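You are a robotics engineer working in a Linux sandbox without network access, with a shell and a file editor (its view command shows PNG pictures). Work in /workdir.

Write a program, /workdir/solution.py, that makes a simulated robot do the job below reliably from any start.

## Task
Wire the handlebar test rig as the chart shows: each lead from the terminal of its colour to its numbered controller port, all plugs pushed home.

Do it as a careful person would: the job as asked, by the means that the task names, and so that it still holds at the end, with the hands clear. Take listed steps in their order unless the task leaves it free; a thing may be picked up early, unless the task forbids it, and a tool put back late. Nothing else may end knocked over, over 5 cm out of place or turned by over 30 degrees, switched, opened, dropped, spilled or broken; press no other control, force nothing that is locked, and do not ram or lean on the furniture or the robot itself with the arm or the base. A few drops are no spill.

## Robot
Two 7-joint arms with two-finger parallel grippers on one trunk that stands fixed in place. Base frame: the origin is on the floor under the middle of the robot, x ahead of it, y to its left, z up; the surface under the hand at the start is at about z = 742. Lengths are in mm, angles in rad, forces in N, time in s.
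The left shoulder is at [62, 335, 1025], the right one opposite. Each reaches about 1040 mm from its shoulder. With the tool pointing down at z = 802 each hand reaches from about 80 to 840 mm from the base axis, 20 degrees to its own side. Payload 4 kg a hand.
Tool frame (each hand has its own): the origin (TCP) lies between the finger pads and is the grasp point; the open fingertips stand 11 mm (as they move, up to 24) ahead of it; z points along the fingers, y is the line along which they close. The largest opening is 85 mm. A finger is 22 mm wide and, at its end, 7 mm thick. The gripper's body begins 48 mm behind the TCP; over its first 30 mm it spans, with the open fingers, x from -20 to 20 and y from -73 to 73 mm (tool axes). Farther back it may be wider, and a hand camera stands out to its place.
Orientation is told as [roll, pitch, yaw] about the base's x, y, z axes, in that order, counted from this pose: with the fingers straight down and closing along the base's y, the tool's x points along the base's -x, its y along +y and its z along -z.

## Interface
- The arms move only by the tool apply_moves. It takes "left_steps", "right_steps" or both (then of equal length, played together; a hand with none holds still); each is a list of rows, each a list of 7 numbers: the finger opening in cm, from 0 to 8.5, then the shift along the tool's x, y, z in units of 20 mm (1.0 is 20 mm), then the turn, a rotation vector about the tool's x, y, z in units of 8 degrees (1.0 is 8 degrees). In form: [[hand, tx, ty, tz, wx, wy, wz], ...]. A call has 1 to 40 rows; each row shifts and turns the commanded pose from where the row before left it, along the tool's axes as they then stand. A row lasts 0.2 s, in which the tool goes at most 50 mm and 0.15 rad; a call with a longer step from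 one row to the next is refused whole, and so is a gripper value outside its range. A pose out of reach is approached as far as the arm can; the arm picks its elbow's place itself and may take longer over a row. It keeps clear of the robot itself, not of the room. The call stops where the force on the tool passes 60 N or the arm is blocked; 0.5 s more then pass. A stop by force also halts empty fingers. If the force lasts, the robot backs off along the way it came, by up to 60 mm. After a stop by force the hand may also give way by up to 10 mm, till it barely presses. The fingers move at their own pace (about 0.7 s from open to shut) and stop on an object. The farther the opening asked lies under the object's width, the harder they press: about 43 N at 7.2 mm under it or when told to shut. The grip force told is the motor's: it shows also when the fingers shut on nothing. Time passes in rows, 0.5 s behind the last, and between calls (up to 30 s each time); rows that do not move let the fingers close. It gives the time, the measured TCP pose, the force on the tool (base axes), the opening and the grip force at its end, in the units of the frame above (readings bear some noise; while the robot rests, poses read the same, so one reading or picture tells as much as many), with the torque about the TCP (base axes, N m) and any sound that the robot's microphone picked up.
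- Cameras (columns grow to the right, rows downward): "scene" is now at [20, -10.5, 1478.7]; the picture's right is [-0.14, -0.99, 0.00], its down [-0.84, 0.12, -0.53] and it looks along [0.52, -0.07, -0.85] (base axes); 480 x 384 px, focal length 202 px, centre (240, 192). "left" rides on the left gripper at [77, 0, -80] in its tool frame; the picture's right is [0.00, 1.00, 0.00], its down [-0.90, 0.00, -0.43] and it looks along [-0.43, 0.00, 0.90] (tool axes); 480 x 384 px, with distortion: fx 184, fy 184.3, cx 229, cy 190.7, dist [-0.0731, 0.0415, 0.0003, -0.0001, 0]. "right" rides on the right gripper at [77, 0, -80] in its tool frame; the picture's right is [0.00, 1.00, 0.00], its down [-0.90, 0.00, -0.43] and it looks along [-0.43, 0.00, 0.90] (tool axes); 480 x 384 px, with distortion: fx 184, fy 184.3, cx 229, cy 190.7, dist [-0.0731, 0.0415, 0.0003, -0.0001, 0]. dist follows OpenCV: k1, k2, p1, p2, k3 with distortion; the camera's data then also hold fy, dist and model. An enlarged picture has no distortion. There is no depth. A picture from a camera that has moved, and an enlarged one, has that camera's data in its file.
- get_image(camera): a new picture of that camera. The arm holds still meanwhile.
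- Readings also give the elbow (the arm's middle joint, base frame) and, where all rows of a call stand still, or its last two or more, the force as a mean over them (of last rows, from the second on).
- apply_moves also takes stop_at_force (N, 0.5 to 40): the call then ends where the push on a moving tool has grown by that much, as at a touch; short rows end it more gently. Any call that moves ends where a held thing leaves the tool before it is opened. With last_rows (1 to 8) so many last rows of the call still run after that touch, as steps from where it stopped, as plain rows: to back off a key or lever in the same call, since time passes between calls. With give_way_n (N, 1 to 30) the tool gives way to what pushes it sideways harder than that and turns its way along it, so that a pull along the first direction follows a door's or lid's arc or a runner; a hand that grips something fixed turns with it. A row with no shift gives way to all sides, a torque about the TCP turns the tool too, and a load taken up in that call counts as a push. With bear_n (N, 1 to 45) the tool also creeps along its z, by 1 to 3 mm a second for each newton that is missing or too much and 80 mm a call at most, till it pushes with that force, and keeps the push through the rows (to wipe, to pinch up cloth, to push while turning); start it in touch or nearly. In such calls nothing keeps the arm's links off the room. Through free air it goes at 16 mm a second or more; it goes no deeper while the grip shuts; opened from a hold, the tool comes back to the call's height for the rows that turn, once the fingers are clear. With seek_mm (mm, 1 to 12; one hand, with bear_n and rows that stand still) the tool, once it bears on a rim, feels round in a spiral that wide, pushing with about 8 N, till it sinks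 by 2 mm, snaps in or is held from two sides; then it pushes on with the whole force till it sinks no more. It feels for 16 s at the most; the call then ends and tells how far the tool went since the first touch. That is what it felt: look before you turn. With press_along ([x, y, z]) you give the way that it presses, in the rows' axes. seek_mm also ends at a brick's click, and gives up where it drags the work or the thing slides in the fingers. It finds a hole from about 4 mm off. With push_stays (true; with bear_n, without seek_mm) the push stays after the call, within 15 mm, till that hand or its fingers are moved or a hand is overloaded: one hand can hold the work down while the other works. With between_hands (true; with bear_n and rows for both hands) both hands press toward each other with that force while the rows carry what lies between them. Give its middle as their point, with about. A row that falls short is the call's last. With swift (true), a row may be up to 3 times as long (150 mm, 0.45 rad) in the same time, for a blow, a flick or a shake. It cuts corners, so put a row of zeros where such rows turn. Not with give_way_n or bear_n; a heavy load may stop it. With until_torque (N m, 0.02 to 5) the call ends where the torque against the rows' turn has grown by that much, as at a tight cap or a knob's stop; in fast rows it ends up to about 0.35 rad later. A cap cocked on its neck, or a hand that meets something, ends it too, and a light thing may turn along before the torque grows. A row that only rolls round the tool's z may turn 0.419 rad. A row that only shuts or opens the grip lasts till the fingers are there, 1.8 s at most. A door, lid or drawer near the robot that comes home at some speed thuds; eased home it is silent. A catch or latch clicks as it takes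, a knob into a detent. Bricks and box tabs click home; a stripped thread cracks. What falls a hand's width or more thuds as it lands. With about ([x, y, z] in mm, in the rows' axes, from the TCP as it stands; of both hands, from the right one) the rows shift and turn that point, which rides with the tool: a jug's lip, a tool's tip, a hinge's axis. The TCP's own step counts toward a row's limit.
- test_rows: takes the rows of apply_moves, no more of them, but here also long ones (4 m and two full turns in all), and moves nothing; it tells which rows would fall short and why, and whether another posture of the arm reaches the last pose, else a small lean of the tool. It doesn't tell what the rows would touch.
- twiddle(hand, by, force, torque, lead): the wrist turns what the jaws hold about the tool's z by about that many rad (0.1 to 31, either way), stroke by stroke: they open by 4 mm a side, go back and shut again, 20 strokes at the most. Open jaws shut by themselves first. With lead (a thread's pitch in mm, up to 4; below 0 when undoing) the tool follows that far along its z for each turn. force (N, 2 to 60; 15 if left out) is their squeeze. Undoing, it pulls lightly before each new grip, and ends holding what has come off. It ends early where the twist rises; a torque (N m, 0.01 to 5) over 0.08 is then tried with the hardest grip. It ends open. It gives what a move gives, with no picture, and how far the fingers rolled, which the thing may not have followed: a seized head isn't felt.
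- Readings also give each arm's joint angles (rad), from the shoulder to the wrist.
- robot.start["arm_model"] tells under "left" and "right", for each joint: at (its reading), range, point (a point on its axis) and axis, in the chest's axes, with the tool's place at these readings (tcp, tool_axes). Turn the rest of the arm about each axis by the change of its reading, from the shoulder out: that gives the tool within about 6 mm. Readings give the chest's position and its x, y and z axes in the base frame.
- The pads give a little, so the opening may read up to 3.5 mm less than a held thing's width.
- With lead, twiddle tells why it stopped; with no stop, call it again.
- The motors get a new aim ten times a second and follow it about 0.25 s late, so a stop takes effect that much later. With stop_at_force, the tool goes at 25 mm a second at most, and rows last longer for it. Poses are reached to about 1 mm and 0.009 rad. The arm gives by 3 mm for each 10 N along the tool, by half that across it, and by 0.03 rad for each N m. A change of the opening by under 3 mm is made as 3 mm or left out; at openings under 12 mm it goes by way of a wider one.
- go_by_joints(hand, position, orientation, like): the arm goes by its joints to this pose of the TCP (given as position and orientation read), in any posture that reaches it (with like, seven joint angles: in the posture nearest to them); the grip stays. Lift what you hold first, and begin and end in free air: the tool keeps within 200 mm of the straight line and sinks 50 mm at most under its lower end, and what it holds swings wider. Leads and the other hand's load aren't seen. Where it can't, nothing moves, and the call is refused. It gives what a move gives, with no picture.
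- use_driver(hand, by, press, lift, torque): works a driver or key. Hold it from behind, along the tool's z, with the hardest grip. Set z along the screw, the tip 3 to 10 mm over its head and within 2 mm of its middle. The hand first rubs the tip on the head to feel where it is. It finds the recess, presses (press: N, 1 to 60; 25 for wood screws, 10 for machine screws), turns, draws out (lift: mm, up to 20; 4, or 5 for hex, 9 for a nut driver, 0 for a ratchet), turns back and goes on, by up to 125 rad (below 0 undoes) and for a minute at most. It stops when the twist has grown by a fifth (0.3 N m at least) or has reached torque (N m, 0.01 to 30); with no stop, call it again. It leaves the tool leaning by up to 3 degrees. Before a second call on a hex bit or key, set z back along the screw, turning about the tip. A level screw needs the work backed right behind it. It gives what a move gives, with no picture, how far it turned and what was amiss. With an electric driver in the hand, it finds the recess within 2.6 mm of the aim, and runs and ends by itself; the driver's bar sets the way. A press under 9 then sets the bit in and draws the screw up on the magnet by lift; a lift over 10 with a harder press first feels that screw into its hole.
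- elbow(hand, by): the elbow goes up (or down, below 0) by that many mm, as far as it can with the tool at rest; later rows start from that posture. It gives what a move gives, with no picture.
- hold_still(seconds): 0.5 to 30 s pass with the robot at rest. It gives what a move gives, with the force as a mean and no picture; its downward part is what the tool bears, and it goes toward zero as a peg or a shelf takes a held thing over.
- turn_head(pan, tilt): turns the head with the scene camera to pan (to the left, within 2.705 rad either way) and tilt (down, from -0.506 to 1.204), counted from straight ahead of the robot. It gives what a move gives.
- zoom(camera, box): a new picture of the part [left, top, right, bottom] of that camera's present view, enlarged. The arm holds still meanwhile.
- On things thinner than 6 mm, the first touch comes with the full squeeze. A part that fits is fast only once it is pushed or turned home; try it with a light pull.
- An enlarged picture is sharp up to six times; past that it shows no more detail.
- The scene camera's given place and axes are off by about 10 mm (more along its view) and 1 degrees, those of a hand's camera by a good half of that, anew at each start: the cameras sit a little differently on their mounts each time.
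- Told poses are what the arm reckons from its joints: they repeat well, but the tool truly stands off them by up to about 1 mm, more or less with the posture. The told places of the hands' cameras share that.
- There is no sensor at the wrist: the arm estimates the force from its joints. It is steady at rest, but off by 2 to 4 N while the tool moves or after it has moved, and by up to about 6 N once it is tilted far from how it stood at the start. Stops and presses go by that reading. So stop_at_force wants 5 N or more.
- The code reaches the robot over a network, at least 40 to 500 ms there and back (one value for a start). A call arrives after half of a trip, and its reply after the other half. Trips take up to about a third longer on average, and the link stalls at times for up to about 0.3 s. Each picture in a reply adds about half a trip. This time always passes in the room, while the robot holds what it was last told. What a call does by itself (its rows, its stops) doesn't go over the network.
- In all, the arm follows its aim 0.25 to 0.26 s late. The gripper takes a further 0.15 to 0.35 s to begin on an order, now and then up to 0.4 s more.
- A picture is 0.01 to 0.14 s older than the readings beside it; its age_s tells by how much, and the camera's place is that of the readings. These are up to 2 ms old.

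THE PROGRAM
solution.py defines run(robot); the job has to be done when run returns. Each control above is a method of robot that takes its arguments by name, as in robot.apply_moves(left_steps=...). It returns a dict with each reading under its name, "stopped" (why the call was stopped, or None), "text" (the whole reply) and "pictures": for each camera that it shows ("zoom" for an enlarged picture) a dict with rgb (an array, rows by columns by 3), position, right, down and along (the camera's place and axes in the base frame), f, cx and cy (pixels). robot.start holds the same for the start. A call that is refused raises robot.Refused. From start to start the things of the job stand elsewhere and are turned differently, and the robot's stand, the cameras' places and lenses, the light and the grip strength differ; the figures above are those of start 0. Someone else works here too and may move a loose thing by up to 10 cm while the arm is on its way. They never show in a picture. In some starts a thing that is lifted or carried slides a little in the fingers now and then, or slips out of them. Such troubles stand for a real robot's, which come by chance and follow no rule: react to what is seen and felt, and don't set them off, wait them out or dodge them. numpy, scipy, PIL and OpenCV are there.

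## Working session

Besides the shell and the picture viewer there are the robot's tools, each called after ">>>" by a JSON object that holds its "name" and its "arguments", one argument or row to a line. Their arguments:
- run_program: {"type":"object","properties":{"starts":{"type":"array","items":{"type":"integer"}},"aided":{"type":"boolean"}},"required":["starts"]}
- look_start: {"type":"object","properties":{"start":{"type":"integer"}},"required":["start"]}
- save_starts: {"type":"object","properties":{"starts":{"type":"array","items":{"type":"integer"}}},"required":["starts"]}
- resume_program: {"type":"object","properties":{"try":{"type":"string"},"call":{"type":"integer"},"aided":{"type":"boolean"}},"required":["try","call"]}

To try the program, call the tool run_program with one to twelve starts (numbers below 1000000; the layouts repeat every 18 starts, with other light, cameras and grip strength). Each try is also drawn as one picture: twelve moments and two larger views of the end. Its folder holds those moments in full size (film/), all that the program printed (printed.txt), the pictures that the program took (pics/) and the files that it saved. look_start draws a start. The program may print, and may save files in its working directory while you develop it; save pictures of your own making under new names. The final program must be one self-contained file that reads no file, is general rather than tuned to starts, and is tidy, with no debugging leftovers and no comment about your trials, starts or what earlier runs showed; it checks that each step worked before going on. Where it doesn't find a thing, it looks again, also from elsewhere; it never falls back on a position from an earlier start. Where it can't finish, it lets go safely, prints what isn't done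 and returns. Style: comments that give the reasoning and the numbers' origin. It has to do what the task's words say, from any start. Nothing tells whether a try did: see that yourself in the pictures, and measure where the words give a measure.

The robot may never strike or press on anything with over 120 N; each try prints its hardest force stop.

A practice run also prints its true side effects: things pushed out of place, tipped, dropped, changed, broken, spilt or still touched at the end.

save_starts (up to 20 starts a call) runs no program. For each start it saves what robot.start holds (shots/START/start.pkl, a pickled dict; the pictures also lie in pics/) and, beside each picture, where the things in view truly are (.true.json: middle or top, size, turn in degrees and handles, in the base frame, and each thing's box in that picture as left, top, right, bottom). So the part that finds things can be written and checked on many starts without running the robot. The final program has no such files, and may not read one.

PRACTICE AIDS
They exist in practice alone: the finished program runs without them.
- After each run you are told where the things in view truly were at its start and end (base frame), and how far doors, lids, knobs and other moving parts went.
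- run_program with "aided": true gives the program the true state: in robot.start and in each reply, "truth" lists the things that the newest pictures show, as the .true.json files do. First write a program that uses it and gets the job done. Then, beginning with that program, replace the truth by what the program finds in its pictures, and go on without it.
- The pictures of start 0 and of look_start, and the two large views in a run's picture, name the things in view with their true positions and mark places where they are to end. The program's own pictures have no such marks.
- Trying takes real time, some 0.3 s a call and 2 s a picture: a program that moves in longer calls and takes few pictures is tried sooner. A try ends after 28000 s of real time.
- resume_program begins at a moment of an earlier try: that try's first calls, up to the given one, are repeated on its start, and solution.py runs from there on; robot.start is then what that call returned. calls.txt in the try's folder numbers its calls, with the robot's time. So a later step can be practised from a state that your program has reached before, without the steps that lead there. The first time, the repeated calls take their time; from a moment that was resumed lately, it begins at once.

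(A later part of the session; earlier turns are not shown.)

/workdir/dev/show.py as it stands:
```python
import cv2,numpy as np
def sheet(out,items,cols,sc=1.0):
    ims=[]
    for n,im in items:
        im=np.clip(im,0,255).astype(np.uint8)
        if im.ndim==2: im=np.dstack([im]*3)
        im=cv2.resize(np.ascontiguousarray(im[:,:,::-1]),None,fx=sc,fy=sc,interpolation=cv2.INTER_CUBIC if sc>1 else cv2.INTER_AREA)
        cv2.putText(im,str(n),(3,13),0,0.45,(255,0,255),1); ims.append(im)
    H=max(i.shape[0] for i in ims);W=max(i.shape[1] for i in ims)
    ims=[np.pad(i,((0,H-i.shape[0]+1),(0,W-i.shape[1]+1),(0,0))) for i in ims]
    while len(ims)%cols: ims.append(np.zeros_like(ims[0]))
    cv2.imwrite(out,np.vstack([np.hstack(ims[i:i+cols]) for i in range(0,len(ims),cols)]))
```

```bash
cd /workdir && cat src/70_job.py; cat dev/x_push.py; cat mk.sh
```

```text
# ---------------------------------------------------------------- the job

ARM_REACH = (350.0, 715.0)      # from the shoulder, seen from above, with the fingers pointing down
FIELD = ((-290.0, -70.0), (-320.0, 385.0))      # the clear part of the bench, in the rig's coordinates
EDGE = -350.0           # the bench's front edge
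MAX_GAP = 2.0           # a plug that is home is seen within this of its socket
MAX_STEPS = 60          # ten would do; the rest is for setbacks


class Job:
    def __init__(self, robot):
        self.robot = robot
        self.hands = [Hand(robot, name) for name in SIDE]
        self.survey = self.rig = self.plan = None
        self.wired = {}             # socket: how far its plug stands short of home
        self.loose = {}             # colour of an unfinished lead: its plugs on the bench, from right to left
        self.colour = None          # the lead in work
        self.setbacks = Counter()   # by colour, since its last success
        self.reseats = Counter()    # by socket
        self.stuck = set()          # colours whose plug is to be drawn elsewhere before the next attempt
        self.phantoms = []          # places where a seeming plug proved to be none
        self.pinched = []           # places where a cord was pinched, so as not to repeat what didn't help

    def sockets(self, colour):
        """The two sockets of a lead, from right to left."""
        return sorted((colour, self.survey.chart[colour]), key=SOCKETS.get)

    def vacant(self, colour):
        return [socket for socket in self.sockets(colour) if socket not in self.wired]

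    def anchors(self, colour):
        """Where the cord leaves plugs that are already in."""
        return [self.rig.point(BOOT_END - BODY_FRONT, SOCKETS[socket]) for socket in self.sockets(colour)
                if socket in self.wired]

    def left_of(self, plug):
        return self.rig.local(plug.centre)[1]

    def in_field(self, points):
        local = self.rig.local(points)
        return np.all([(local[..., k] >= low) & (local[..., k] <= high) for k, (low, high) in enumerate(FIELD)], axis=0)

    def in_bay(self, points):
        """Whether points lie where a finished lead may fence them off: within the reach of its cord,
        and between its sockets or, for its bulge, up to 15 mm beside them."""
        inward, left, _ = np.moveaxis(self.rig.local(points), -1, 0)
        inside = np.zeros(inward.shape, bool)
        for colour in set(COLOURS) - set(self.loose):
            low, high = (SOCKETS[socket] for socket in self.sockets(colour))
            way = sum(np.hypot(inward - BOOT_END + BODY_FRONT, left - end) for end in (low, high))
            inside |= (way < CORD_LENGTH) & (left > low - 15) & (left < high + 15)
        return inside

    def nearest_first(self, point):
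        return sorted(self.hands, key=lambda hand: apart(point, hand.shoulder))

    # ------------------------------------------------------------ looking

    def overview(self):
        """Looks at the bench with the hands out of the way. Gives the (colour, socket) that don't
        look as they should: a cord may have pulled a plug out, or one may have slipped half in."""
        for hand in self.hands:
            hand.park()
        views = self.survey.bench_views()
        lying = self.rig.point(0, 0, PLUG_RADIUS - SOCKET_HEIGHT)
        self.plan = Plan(views, lying, self.rig.yaw, (-400, 0), (-480, 500), 1.0)
        fronts = Plan(views, self.rig.origin, self.rig.yaw, (-90, 10), (-300, 390), 1.0)
        doubtful = []
        for colour in COLOURS:
            for socket in self.sockets(colour):
                gap = fronts.gap(colour, self.rig, socket)
                if socket in self.wired and gap is not None and gap <= MAX_GAP:
                    self.wired[socket] = gap
                elif socket in self.wired or gap is not None:
                    doubtful.append((colour, socket))
        return doubtful

    def inspect(self, colour, socket):
        """Looks at a socket from close above, and pushes its plug home unless that is known and
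        seen to be so. Tells whether anything was touched."""
        self.colour = colour
        point = self.rig.point(-20, SOCKETS[socket])
        hand = self.nearest_first(point)[0]
        gaps = (plan.gap(colour, hand.rig, socket) for plan in hand.looks_down(point, self.rig.yaw, hand.rig.origin[2]))
        gap = next((gap for gap in gaps if gap is not None), None)
        log("INSPECT", socket, gap)  #D
        known = self.wired.pop(socket, None) is not None
        if gap is not None and (gap > MAX_GAP or not known) and self.reseats[socket] < 3:
            self.reseats[socket] += 1
            hand.reseat(colour, socket, gap)
            self.wired[socket] = 0.0
            return True
        if gap is not None and known:
            self.wired[socket] = gap
        hand.park()
        return False

    def loose_plugs(self, colour):
        """The likeliest plugs on the bench, as many as the lead still has to have there."""
        found = []
        for plug in self.plan.plugs(colour):
            if len(self.cord_of(plug)) < 12:
                plug.score *= 0.6       # no 60 mm of cord behind it: more likely some other thing
            disproved = any(apart(plug.centre, point) < 15 for point in self.phantoms)
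            if self.rig.local(plug.centre)[0] < -15 and plug.score > (0.7 if disproved else 0.3):
                found.append(plug)
        return sorted(sorted(found, key=lambda plug: -plug.score)[:len(self.vacant(colour))], key=self.left_of)

    def lost_end(self, colour):
        """The cord's course, from the end at which no plug is seen. It is traced both ways from
        the longest piece that shows."""
        seen = cv2.blur(self.plan.maps[colour], (3, 3)) * self.in_field(self.plan.grid)
        if seen.max() < 0.3:
            raise Trouble("the lead is not to be seen")
        parts, _ = ndimage.label(seen > 0.5 * seen.max())
        points = self.plan.grid[parts == np.bincount(parts[parts > 0]).argmax()]
        seed = points[len(points) // 2]
        yaws = np.radians(np.arange(0, 180, 6))
        yaw = yaws[self.plan.mean(self.plan.maps[colour], seed, yaws, np.arange(-12, 13, 3), [0]).argmax()]
        trail = np.r_[self.plan.trace(colour, seed, yaw)[:0:-1], self.plan.trace(colour, seed, yaw + np.pi)]
        known = self.anchors(colour) + [plug.point(BOOT_END) for plug in self.loose[colour]]
        return max((trail, trail[::-1]), key=lambda way: min((apart(way[0], point) for point in known), default=0))

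    def search(self, colour, point):
        """Looks from close above round a point; gives a further loose plug of the lead, or none."""
        hand = self.nearest_first(point)[0]
        plan = hand.look_down(point, self.rig.yaw, self.rig.bench + PLUG_RADIUS)
        hand.park()
        # A plug that is in shows within 45 mm of its anchor, being higher than the plan's level.
        return [plug for plug in plan.plugs(colour)
                if all(apart(plug.centre, other.centre) > 11 for other in self.loose[colour])
                and all(apart(plug.centre, anchor) > 45 for anchor in self.anchors(colour))][:1]

    # ------------------------------------------------------------ choosing

    def next_colour(self):
        """A lead that is carried along sweeps the loose ones that it passes, so those nearest to
        their sockets go first. But a lead that is begun is finished, unless it has had four setbacks."""
        places = {colour: np.mean([self.left_of(plug) for plug in plugs]) for colour, plugs in self.loose.items() if plugs}

        def sweep(colour):
            if colour not in places:
                return 0.0
            start, goal = places[colour], np.mean([SOCKETS[socket] for socket in self.sockets(colour)])
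            passed = [place for place in places.values() if (place - start) * (goal - place) > 0]
            return sum(abs(goal - place) for place in passed) + 0.2 * abs(goal - start)
        return min(self.loose, key=lambda colour: (self.setbacks[colour] // 4, len(self.vacant(colour)), sweep(colour)))

    def spots(self, colour, near, hand):
        """Places to lay a plug, facing the rig, within the reach of the hand and of the cord, and
        well off the edge. Room for the fingers (up to 26 mm all round) counts ten times as much as nearness."""
        room = self.plan.room(np.maximum(self.plan.others[colour], self.plan.maps[colour]), 18)
        centres = self.plan.grid[::10, ::10].reshape(-1, 3)
        reach = apart(centres, hand.shoulder)
        good = self.in_field(centres) & (reach > ARM_REACH[0]) & (reach < ARM_REACH[1])
        good &= self.rig.local(centres)[:, 0] > EDGE + 95
        for anchor in self.anchors(colour):
            good &= apart(centres, anchor) < CORD_LENGTH - 70
        centres = centres[good]
        free = np.min([self.plan.values(room, centres + along * heading(self.rig.yaw)) for along in (-20, 0, 20)], axis=0)
        cost = apart(centres, near) - 10 * np.minimum(free, 26)
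        return [Plug(colour, centre, self.rig.yaw) for centre in centres[np.argsort(cost)]]

    def under_wiring(self, plug):
        """Whether a plug that is in (it stands out 38 mm) is over the place where the fingers would go."""
        inward, left, _ = self.rig.local(plug.point(GRIP_AT))
        return inward > -58 and any(abs(left - SOCKETS[socket]) < 36 for socket in self.wired)

    def pinch_cost(self, colour, trail, k, room):
        """How bad the k-th point of a cord is for pinching it. It should be near the plug, and leave
        the fingers 18 mm of room, also from the rest of that cord. In a bay they can't move freely;
        nearer to the rig than 62 mm they meet the plugs that are in; and within 130 mm of its own
        socket a cord still hangs in the air."""
        rest = np.delete(trail, slice(max(k - 8, 0), k + 9), axis=0)
        free = min(self.plan.values(room, trail[k:k + 1])[0], np.min(apart(rest, trail[k]) - 2, initial=18))
        cost = 0.3 * k - 2 * free + 10 * self.in_bay(trail[k]) + 30 * (self.rig.local(trail[k])[0] > -62)
        cost += sum(0.3 * max(130 - apart(trail[k], anchor), 0) for anchor in self.anchors(colour))
        return cost + sum(10 * (apart(trail[k], point) < 15) for point in self.pinched)

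    def pull_costs(self, colour, trail, k, pulls, room):
        """How bad each pull at the k-th point of a cord is. The plug is taken to follow like the
        end of a chain with links of 15 mm. All weights are in mm of room round that plug."""
        chain = np.r_[trail[k::-3], [trail[0] + 4 * (trail[0] - trail[1])]]     # the last point is the plug's body
        links, start = apart(chain[1:], chain[:-1]), chain[-1]
        chain = np.repeat(chain[:, None], len(pulls), axis=1)
        crossed = np.zeros(len(pulls))
        for _ in range(24):
            chain[0] += pulls / 24
            crossed = np.maximum(crossed, 16 - self.plan.values(room, chain[0]))
            for j, link in enumerate(links):
                toward = chain[j + 1] - chain[j]
                chain[j + 1] = chain[j] + toward * link / np.maximum(np.linalg.norm(toward, axis=1, keepdims=True), link)
        fingers, body, nose = chain[0], chain[-1], (chain[-1] - chain[-2]) / links[-1]

        # The plug should have moved, and lie free, out of the bays and facing the rig.
        cost = -0.3 * np.minimum(apart(body, start), 60) - np.minimum(self.plan.values(room, body), 28)
        cost += 8 * self.in_bay(body) - 6 * nose @ heading(self.rig.yaw) + 50 * ~self.in_field(body)
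        # The fingers should cross no other cord, and neither push their own together, which kinks
        # and twists it, nor draw it taut.
        squeeze = (apart(trail, trail[k]) - apart(trail, fingers[:, None])).max(1)
        cost += 0.03 * np.linalg.norm(pulls, axis=1) + crossed + 0.15 * np.maximum(squeeze, 0)
        for anchor in self.anchors(colour):
            cost += 100 * (apart(fingers, anchor) > CORD_LENGTH - 5 * k - 30)
        return cost + 100 * ~self.in_field(fingers)

    def tows(self, colour, trail):
        """Ways to draw the plug at the head of the trail into the open, the best first:
        (the piece of cord to pinch, the pull)."""
        room = self.plan.room(self.plan.others[colour], SOCKET_HEIGHT)
        pulls = np.array([length * heading(yaw) for length in (50, 80, 120) for yaw in np.radians(np.arange(0, 360, 15))])
        if self.rig.local(trail[0])[0] < EDGE:
            # A wired lead can hang over the edge by 160 mm. Unless all that is drawn up at once, it slips back.
            pulls = np.array([self.rig.point(200, left) - self.rig.origin for left in range(-150, 151, 30)])
        ways = []
        for k in range(3, len(trail) - 2, 3):
            if EDGE + 25 < self.rig.local(trail[k])[0] < -45:       # on the bench, and off the rig's base board
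                yaw = bearing(trail[k - 2] - trail[k + 2])
                cord = Plug(colour, trail[k] - GRIP_AT * heading(yaw), yaw)
                costs = self.pinch_cost(colour, trail, k, room) + self.pull_costs(colour, trail, k, pulls, room)
                ways += [(costs[j], cord, pulls[j]) for j in np.argsort(costs)[:2]]
        return [way[1:] for way in sorted(ways, key=lambda way: way[0])]

    def buried(self, colour):
        """Whether a lead that is still quite loose may lie under a wired cord, or has a plug out of sight."""
        points = [point for plug in self.loose[colour] for point in (plug.centre, *self.cord_of(plug))]
        return not self.anchors(colour) and (len(self.loose[colour]) < 2 or self.in_bay(np.array(points)).any())

    def choices(self, colour):
        """The plugs that may be taken next and the sockets that they may go to, the best first."""
        # The left plug is for the left socket, so that the cord doesn't cross itself; and the
        # one that leads the way goes first, so that it isn't dragged over the other.
        plugs, sockets = self.loose[colour], self.vacant(colour)
        if np.mean([SOCKETS[socket] for socket in sockets]) > np.mean([self.left_of(plug) for plug in plugs]):
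            plugs, sockets = plugs[::-1], sockets[::-1]
        if not self.buried(colour):
            return plugs[:1], sockets[:1]

        # A buried lead is laid out anew, so either plug will do. The better one has room for the
        # fingers and is outside the bay: lifted from inside, the lead may throw that cord over itself.
        room = self.plan.room(self.plan.others[colour], SOCKET_HEIGHT)

        def freedom(plug):
            free = self.plan.values(room, plug.patch((BOOT_END, PIN_TIP), 1)).min()
            return min(free, 16) - 10 * self.in_bay(plug.centre) - 50 * self.under_wiring(plug)
        return sorted(plugs, key=freedom, reverse=True), sockets

    def way_out(self, hand, plug, socket, onward):
        """The poses that free a buried lead; else none. Carried straight off, it would wind the
        wired cord round the fingers."""
        if not self.buried(plug.colour):
            return []
        # Its other plug is set down 320 mm to the side of the socket, which leaves the cord slack.
        other, = set(self.sockets(plug.colour)) - {socket}
        aside = np.sign(SOCKETS[other] - SOCKETS[socket])
        spot = self.spots(plug.colour, self.rig.point(-220, SOCKETS[socket] + 320 * aside), hand)[0].centre
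        log("  spot", self.rig.local(spot))  #D
        way = hand.way_out(plug, spot, -aside * leftward(self.rig.yaw))
        return way if hand.can_grip(plug, then=way + onward) else []

    # ------------------------------------------------------------ acting

    def connect(self, plug, sockets):
        """Takes the plug to one of the sockets, if one hand can do both; as upright as may be."""
        for lean, socket in itertools.product(LEANS, sockets):
            for hand in self.nearest_first((plug.centre + self.rig.socket(socket)) / 2):
                if hand.can_grip(plug, then=hand.reach_for(socket, lean)):
                    log("=== connect", plug.colour, socket, hand.name, np.degrees(lean))  #D
                    way_out = self.way_out(hand, plug, socket, hand.reach_for(socket, lean))
                    log("  out", [hand.rig.local(p[0]) for p in way_out[1:2]])  #D
                    hand.take(plug)
                    hand.gently(*way_out, *hand.way_to(socket, hand.lying, lean))
                    hand.seat(plug.colour, socket, lean)
                    self.wired[socket] = 0.0
                    self.setbacks[plug.colour] = 0
                    return True
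        return False

    def relay(self, plug, near):
        """Lays the plug down at a good place near a point, if a hand can."""
        for flip in (0.0, np.pi):
            for hand in self.nearest_first(plug.centre):
                if not hand.can_grip(plug, flip):
                    continue
                for spot in self.spots(plug.colour, near, hand)[:60:6]:
                    if hand.can_grip(plug, flip, [hand.over(spot, CARRY, flip), hand.over(spot, 1, flip)]):
                        log("=== relay", plug.colour, hand.name, flip, self.rig.local(spot.centre))  #D
                        hand.take(plug, flip)
                        hand.lower(spot, flip)
                        hand.touch_down()
                        hand.let_go()
                        return True
        return False

    def tow(self, colour, trail):
        """Draws the plug at the head of the trail into the open by its cord."""
        for cord, pull in self.tows(colour, trail)[:10]:
            for hand, flip in itertools.product(self.nearest_first(cord.centre), (0.0, np.pi)):
                if hand.can_grip(cord, flip, [hand.over(cord.moved(pull), 1, flip)]):
                    log("=== tow", colour, hand.name, flip, self.rig.local(cord.centre), pull)  #D
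                    self.pinched.append(cord.centre)
                    hand.drag(cord, pull, flip)
                    return
        raise Trouble("no hand gets at the cord")

    def cord_of(self, plug):
        return self.plan.trace(plug.colour, plug.point(BOOT_END), plug.yaw + np.pi)

    def advance(self, colour):
        """One step toward wiring this lead. A plug that is not seen is sought at the cord's end. Where
        none is to be had, or one has snagged or failed twice, it is drawn elsewhere by its cord."""
        self.colour = colour
        if len(self.loose[colour]) < len(self.vacant(colour)):
            trail = self.lost_end(colour)
            self.loose[colour] = sorted(self.loose[colour] + self.search(colour, trail[0]), key=self.left_of)
            log("=== search", colour, self.rig.local(trail[0]), len(trail), len(self.loose[colour]))  #D
            if not self.loose[colour]:
                self.tow(colour, trail)
                return

        plugs, sockets = self.choices(colour)
        if colour not in self.stuck and not self.under_wiring(plugs[0]):
            try:
                if any(self.connect(plug, sockets) for plug in plugs if not self.under_wiring(plug)):
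                    return
                if self.relay(plugs[0], self.rig.point(-140, SOCKETS[sockets[0]])):
                    return
            except Missing as missing:
                self.phantoms.append(missing.place)
                raise
            except Trouble as trouble:
                if isinstance(trouble, Snagged) or self.setbacks[colour] % 2:
                    self.stuck.add(colour)
                raise
        self.stuck.discard(colour)
        self.tow(colour, self.cord_of(plugs[0]))

    def free_hands(self, snagged=False):
        """Lays down what a hand holds: at a free place, or where it is if its cord won't follow."""
        for hand in self.hands:
            if hand.parked or self.plan is None:
                continue
            if hand.holding and hand.height > 10:
                hand.relax()
                inward = hand.rig.local(hand.pose[0])[0]
                hand.shift(min(0.0, -70 - inward) * heading(hand.rig.yaw), step=4.0)    # out from between the sockets
                here = hand.beneath(self.colour)
                spots = [] if snagged else self.spots(self.colour, here.centre - 50 * heading(hand.rig.yaw), hand)
                for centre in [spot.centre for spot in spots[:1]] + [here.centre]:
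                    with suppress(Trouble):
                        hand.lower(Plug(self.colour, centre, here.yaw))
                        break
                hand.touch_down()
            hand.let_go()

    def step(self):
        """One look and one deed. Tells whether there was anything left to do."""
        for colour, socket in self.overview():
            if self.inspect(colour, socket):
                return True
        self.loose = {colour: self.loose_plugs(colour) for colour in COLOURS if self.vacant(colour)}
        log("loose", {c: [(*np.round(self.rig.local(p.centre)[:2]).astype(int).tolist(), int(np.degrees(p.yaw)), round(p.score, 2)) for p in ps] for c, ps in self.loose.items()})  #D
        if self.loose:
            self.advance(self.next_colour())
        return bool(self.loose)

    def work(self):
        self.survey = Survey(self.robot, self.hands)
        self.rig = self.survey.rig
        for _ in range(MAX_STEPS):
            try:
                if not self.step():
                    return
            except (Trouble, self.robot.Refused) as trouble:
                print(f"Setback with the {self.colour} lead: {trouble}.")
                log("TROUBLE", self.colour, trouble)  #D
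                self.setbacks[self.colour] += 1
                self.free_hands(isinstance(trouble, Snagged))
        raise Trouble("too many setbacks")

    def report(self):
        if self.survey is None:
            print("Not done: no lead is wired.")
            return
        for colour in COLOURS:
            port = self.survey.chart[colour]
            undone = [name for socket, name in ((colour, "its terminal"), (port, f"port {port}"))
                      if self.wired.get(socket, np.inf) > MAX_GAP]
            if undone:
                print(f"Not done: the {colour} lead is not home in {' and '.join(undone)}.")
            else:
                print(f"The {colour} lead runs from its terminal to port {port}; both plugs are home.")


def run(robot):
    job = Job(robot)
    try:
        job.work()
    except (Trouble, robot.Refused) as trouble:
        print(f"Giving up: {trouble}.")
        with suppress(Trouble, robot.Refused):
            job.free_hands()
            for hand in job.hands:
                hand.park()
    job.report()

def run(robot):
    MODE = 'place'
    name, sock, lean, col = 'left', 'green', 0.0, 'green'
    cals = {(586.4, 100.2, 803.5): ([1.94604, -1.91569, -2.23735, -0.00116, 0.00081, 0.00745], [637.768, -60.46, 784.557], 0.0016458688000589583, 0.74), (636.2, 48.8, 803.3): ([-0.95702, 0.72915, -6.57818, -0.00501, 0.00228, -0.00031], [687.567, -111.067, 783.186], 0.001782028079647214, 2.0), (586.4, 98.4, 803.0): ([2.28946, 6.76359, 2.94136, 0.00286, 0.00349, 0.00098], [636.909, -61.66, 784.191], 0.0007188781591444052, 1.11)}
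    cal = cals[min(cals, key=lambda p: np.linalg.norm(np.array(p) - robot.start['left_position']))]
    robot = _Spy(robot)
    robot.start = {**robot.start, **robot.get_image(camera=name)}
    h = Hand(robot, name); h.jaws = 0.0; h.mount = np.array(cal[0]); h.rig = Rig(np.array(cal[1]), cal[2]); h.lying = lying_hold(cal[3])
    def phi():
        p, a = h.pose
        return np.degrees(bearing(p - 310 * a[:, 2] - h.read('elbow')))
    def truth():
        T = [t for t in robot.get_image(camera=name)['truth'] if 'green lead plug' in t['name'] and t['centre'][1] > 0]
        return T and (T[0]['centre'], T[0]['tilt'], T[0]['yaw'], T[0]['foot_top_z'])
    for k in range(8):
        if abs(phi()) > 52: break
        h.reply = robot.elbow(hand=name, by=-25)
    hold = h.see_hold(col)
    h.gently(h.before(sock, hold, lean, -12))
    log(MODE, phi(), truth(), h.read('wrist_force'))
    f0 = h.read('wrist_force')
    inward, aside, turn = heading(h.rig.yaw), np.zeros(3), np.eye(3)
    for aim in np.arange(5, 46, 5):
        position, axes = h.before(sock, hold, lean, aim)
        grip = position + axes @ hold.centre
        ok = h.move((position + aside + (axes - turn @ axes) @ hold.point(PIN_TIP), turn @ axes), step=3.0)
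        P, A = h.pose; F = h.read('wrist_force'); off = (P + A @ hold.centre - grip) * [0, 1, 1]
        log(aim, 'depth', h.depth(hold), 'off', off[1:], 'err', np.degrees(Rotation.from_matrix(A @ axes.T).as_rotvec()).round(1), 'F', F, 'aside', aside[1:], h.reply.get('heard'), truth())
        if h.snapped or not ok: break
        if MODE == 'force': aside += 0.3 * F * [0, 1, 1]
        if MODE == 'place': aside -= off
        turn = axes @ A.T @ turn
#!/bin/bash
# mk.sh        : debug build;  mk.sh final : the program alone;  mk.sh FILE : debug build plus FILE
cd /workdir
if [ "$1" = final ]; then cat src/*.py | grep -v '#D$' > solution.py
else cat src/*.py dev/debug.py $1 > solution.py; fi
python3 -m py_compile solution.py; date
```

```bash
cd /workdir && cat dev/lib.py dev/debug.py dev/lg2.py dev/ed.py; ls runs | tail -30
```

```text
import glob,json,pickle,sys,time
_src=''.join(open(f).read() for f in sorted(glob.glob('/workdir/src/*.py')))
exec(compile(_src,'core','exec'))
np.set_printoptions(precision=2,suppress=True,linewidth=170)
def loadpic(f):
    d=json.load(open(f[:-4]+'.json'))
    d={k:(np.array(v) if isinstance(v,list) else v) for k,v in d.items()}
    d['rgb']=cv2.imread(f)[:,:,::-1].copy()
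    return d
exec(open('/workdir/dev/show.py').read())
def log(*a): print(*a)
def loadrun(run):
    D=pickle.load(open(run+'/rec.pkl','rb'))
    for r in D['rec']:
        r['pic']['rgb']=cv2.imdecode(r.pop('jpg'),1)
        m=D['cal'][r['cam']][0]
        r['view']=View(r['pic'],np.zeros(6) if m is None else m)
    D['rig']={k:Rig(*v[1]) for k,v in D['cal'].items() if v[1]}
    return D


import pickle as _pickle, traceback as _tb
np.set_printoptions(precision=2, suppress=True, linewidth=200, legacy='1.25')
_log = open('log.txt', 'w')
_REC = []
def log(*a):
    _log.write('[%d] ' % _Spy.n + ' '.join(('%.2f' % x if isinstance(x, (float, np.floating)) else str(x)) for x in a) + '\n'); _log.flush()
class _Spy:
    n = 0
    def __init__(s, r):
        s._r = r; s.start = r.start; s.Refused = r.Refused; s.state = {}
    def __getattr__(s, name):
        def f(**k):
            r = getattr(s._r, name)(**k)
            if name != 'test_rows': _Spy.n += 1
            s.state.update({a: b for a, b in r.items() if a.split('_')[0] in ('left', 'right', 'clock')})
            if r.get('heard') and 'snap' not in str(r.get('heard')): log('HEARD', r['heard'])
            if r.get('stopped') and 'as much as was asked' not in r['stopped']: log('STOP', r['stopped'])
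            if name != 'test_rows' and 'out of reach' in r['text']: log('SHORT', [l for l in r['text'].split('\n') if 'out of reach' in l][0][-120:])
            if r.get('pictures'):
                import inspect
                who = [x.function for x in inspect.stack()[1:7]]
                for c, p in r['pictures'].items():
                    _REC.append(dict(n=_Spy.n, cam=k.get('camera'), who=who, state=dict(s.state), truth=r.get('truth'),
                                     pic={a: b for a, b in p.items() if a != 'rgb'}, jpg=cv2.imencode('.png', p['rgb'])[1]))
            return r
        return f
_run = run
_JOBS = []
_init = Job.__init__
def _init2(self, robot):
    _JOBS.append(self); _init(self, robot)
Job.__init__ = _init2
def run(robot):
    try:
        _run(_Spy(robot))
    except Exception:
        log(_tb.format_exc()); print('CRASH')
    j = _JOBS[0]
    cal = {a.name: (a.mount, a.rig and (a.rig.origin, a.rig.yaw)) for a in j.hands}
    sv = getattr(j, 'survey', None)
    cal['scene'] = (sv and sv.scene_mount, sv and (sv.rig.origin, sv.rig.yaw))
    cal['chart'] = (sv and sv.chart, None)
    _pickle.dump(dict(rec=_REC, cal=cal), open('rec.pkl', 'wb'))
import sys,re
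# one line per step, terse: lg2.py RUN [lo hi]
for run in [a for a in sys.argv[1:] if not a.isdigit()]:
    nums=[int(a) for a in sys.argv[1:] if a.isdigit()] or [0,10**6]
    print('#',run); out=[]; last=None; order=''
    for l in open(run+'/log.txt'):
        m=re.match(r'\[(\d+)\] (.*)',l.rstrip()); n,t=(int(m[1]),m[2]) if m else (nums[0],l.rstrip())
        if not nums[0]<=n<=nums[1]: continue
        t=re.sub(r'(-?\d+)\.\d*',r'\1',t) if not t.startswith('  hold') and not t.startswith('  grip') else t
        t=re.sub(r'\[ +','[',re.sub(r'(?<=\S)  +',' ',t)).replace(' ]',']')
        if t.startswith('order'):
            o=''.join(w[0] for w in re.findall(r"'(\w+)'",t))
            if o!=order: out.append('<%s>'%o); order=o
        elif t.startswith('==='): out.append('%d %s'%(n,t[4:].replace('connect ','').replace(' -36]',']').replace('right','R').replace('left','L')))
        elif t.startswith('TROUBLE'):
            if t!=last: out.append('!! %d %s\n'%(n,t[8:]))
            last=t; continue
        elif t.startswith('take') and out: out[-1]+=' from'+' '.join(t.split()[2:-1])
        elif t.startswith('  stopped'): out.append('!stop@%d '%n+' '.join(re.findall(r'\[[^\]]*\]',t)))
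        elif re.match(r'  (seek|brush|back|rise|high)|HEARD|INSPECT|STOP|SHORT|Trace|\w*Error',t): out.append(('%d '%n if t[0]!=' ' else '')+t.strip()[:(75 if t[0]=='S' else 14 if 'seek' in t else 40)])
        if t.startswith('==='): last=None
    print(' ; '.join(out).replace('\n ; ','\n'))
def edit(path, *pairs):
    s = open('/workdir/src/' + path).read()
    for a, b in zip(pairs[::2], pairs[1::2]):
        assert s.count(a) == 1, (path, s.count(a), a[:80])
        s = s.replace(a, b)
    open('/workdir/src/' + path, 'w').write(s)
def between(path, first, last, new):
    """replaces from the start of `first` up to (not including) `last`"""
    s = open('/workdir/src/' + path).read()
    assert s.count(first) == 1, (path, first)
    i = s.index(first); j = len(s) if last is None else s.index(last, i + 1)
    open('/workdir/src/' + path, 'w').write(s[:i] + new + s[j:])
023_start147
023_start148
023_start149
023_start150
023_start151
023_start41
024_start140
025_start43
026_start140
027_start43
028_start43
029_start43
030_start140
031_start41
032_start143
033_start140
033_start142
033_start143
033_start149
033_start152
033_start153
033_start154
033_start155
033_start156
033_start157
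033_start158
033_start41
034_start152
035_start152
036_start152
```

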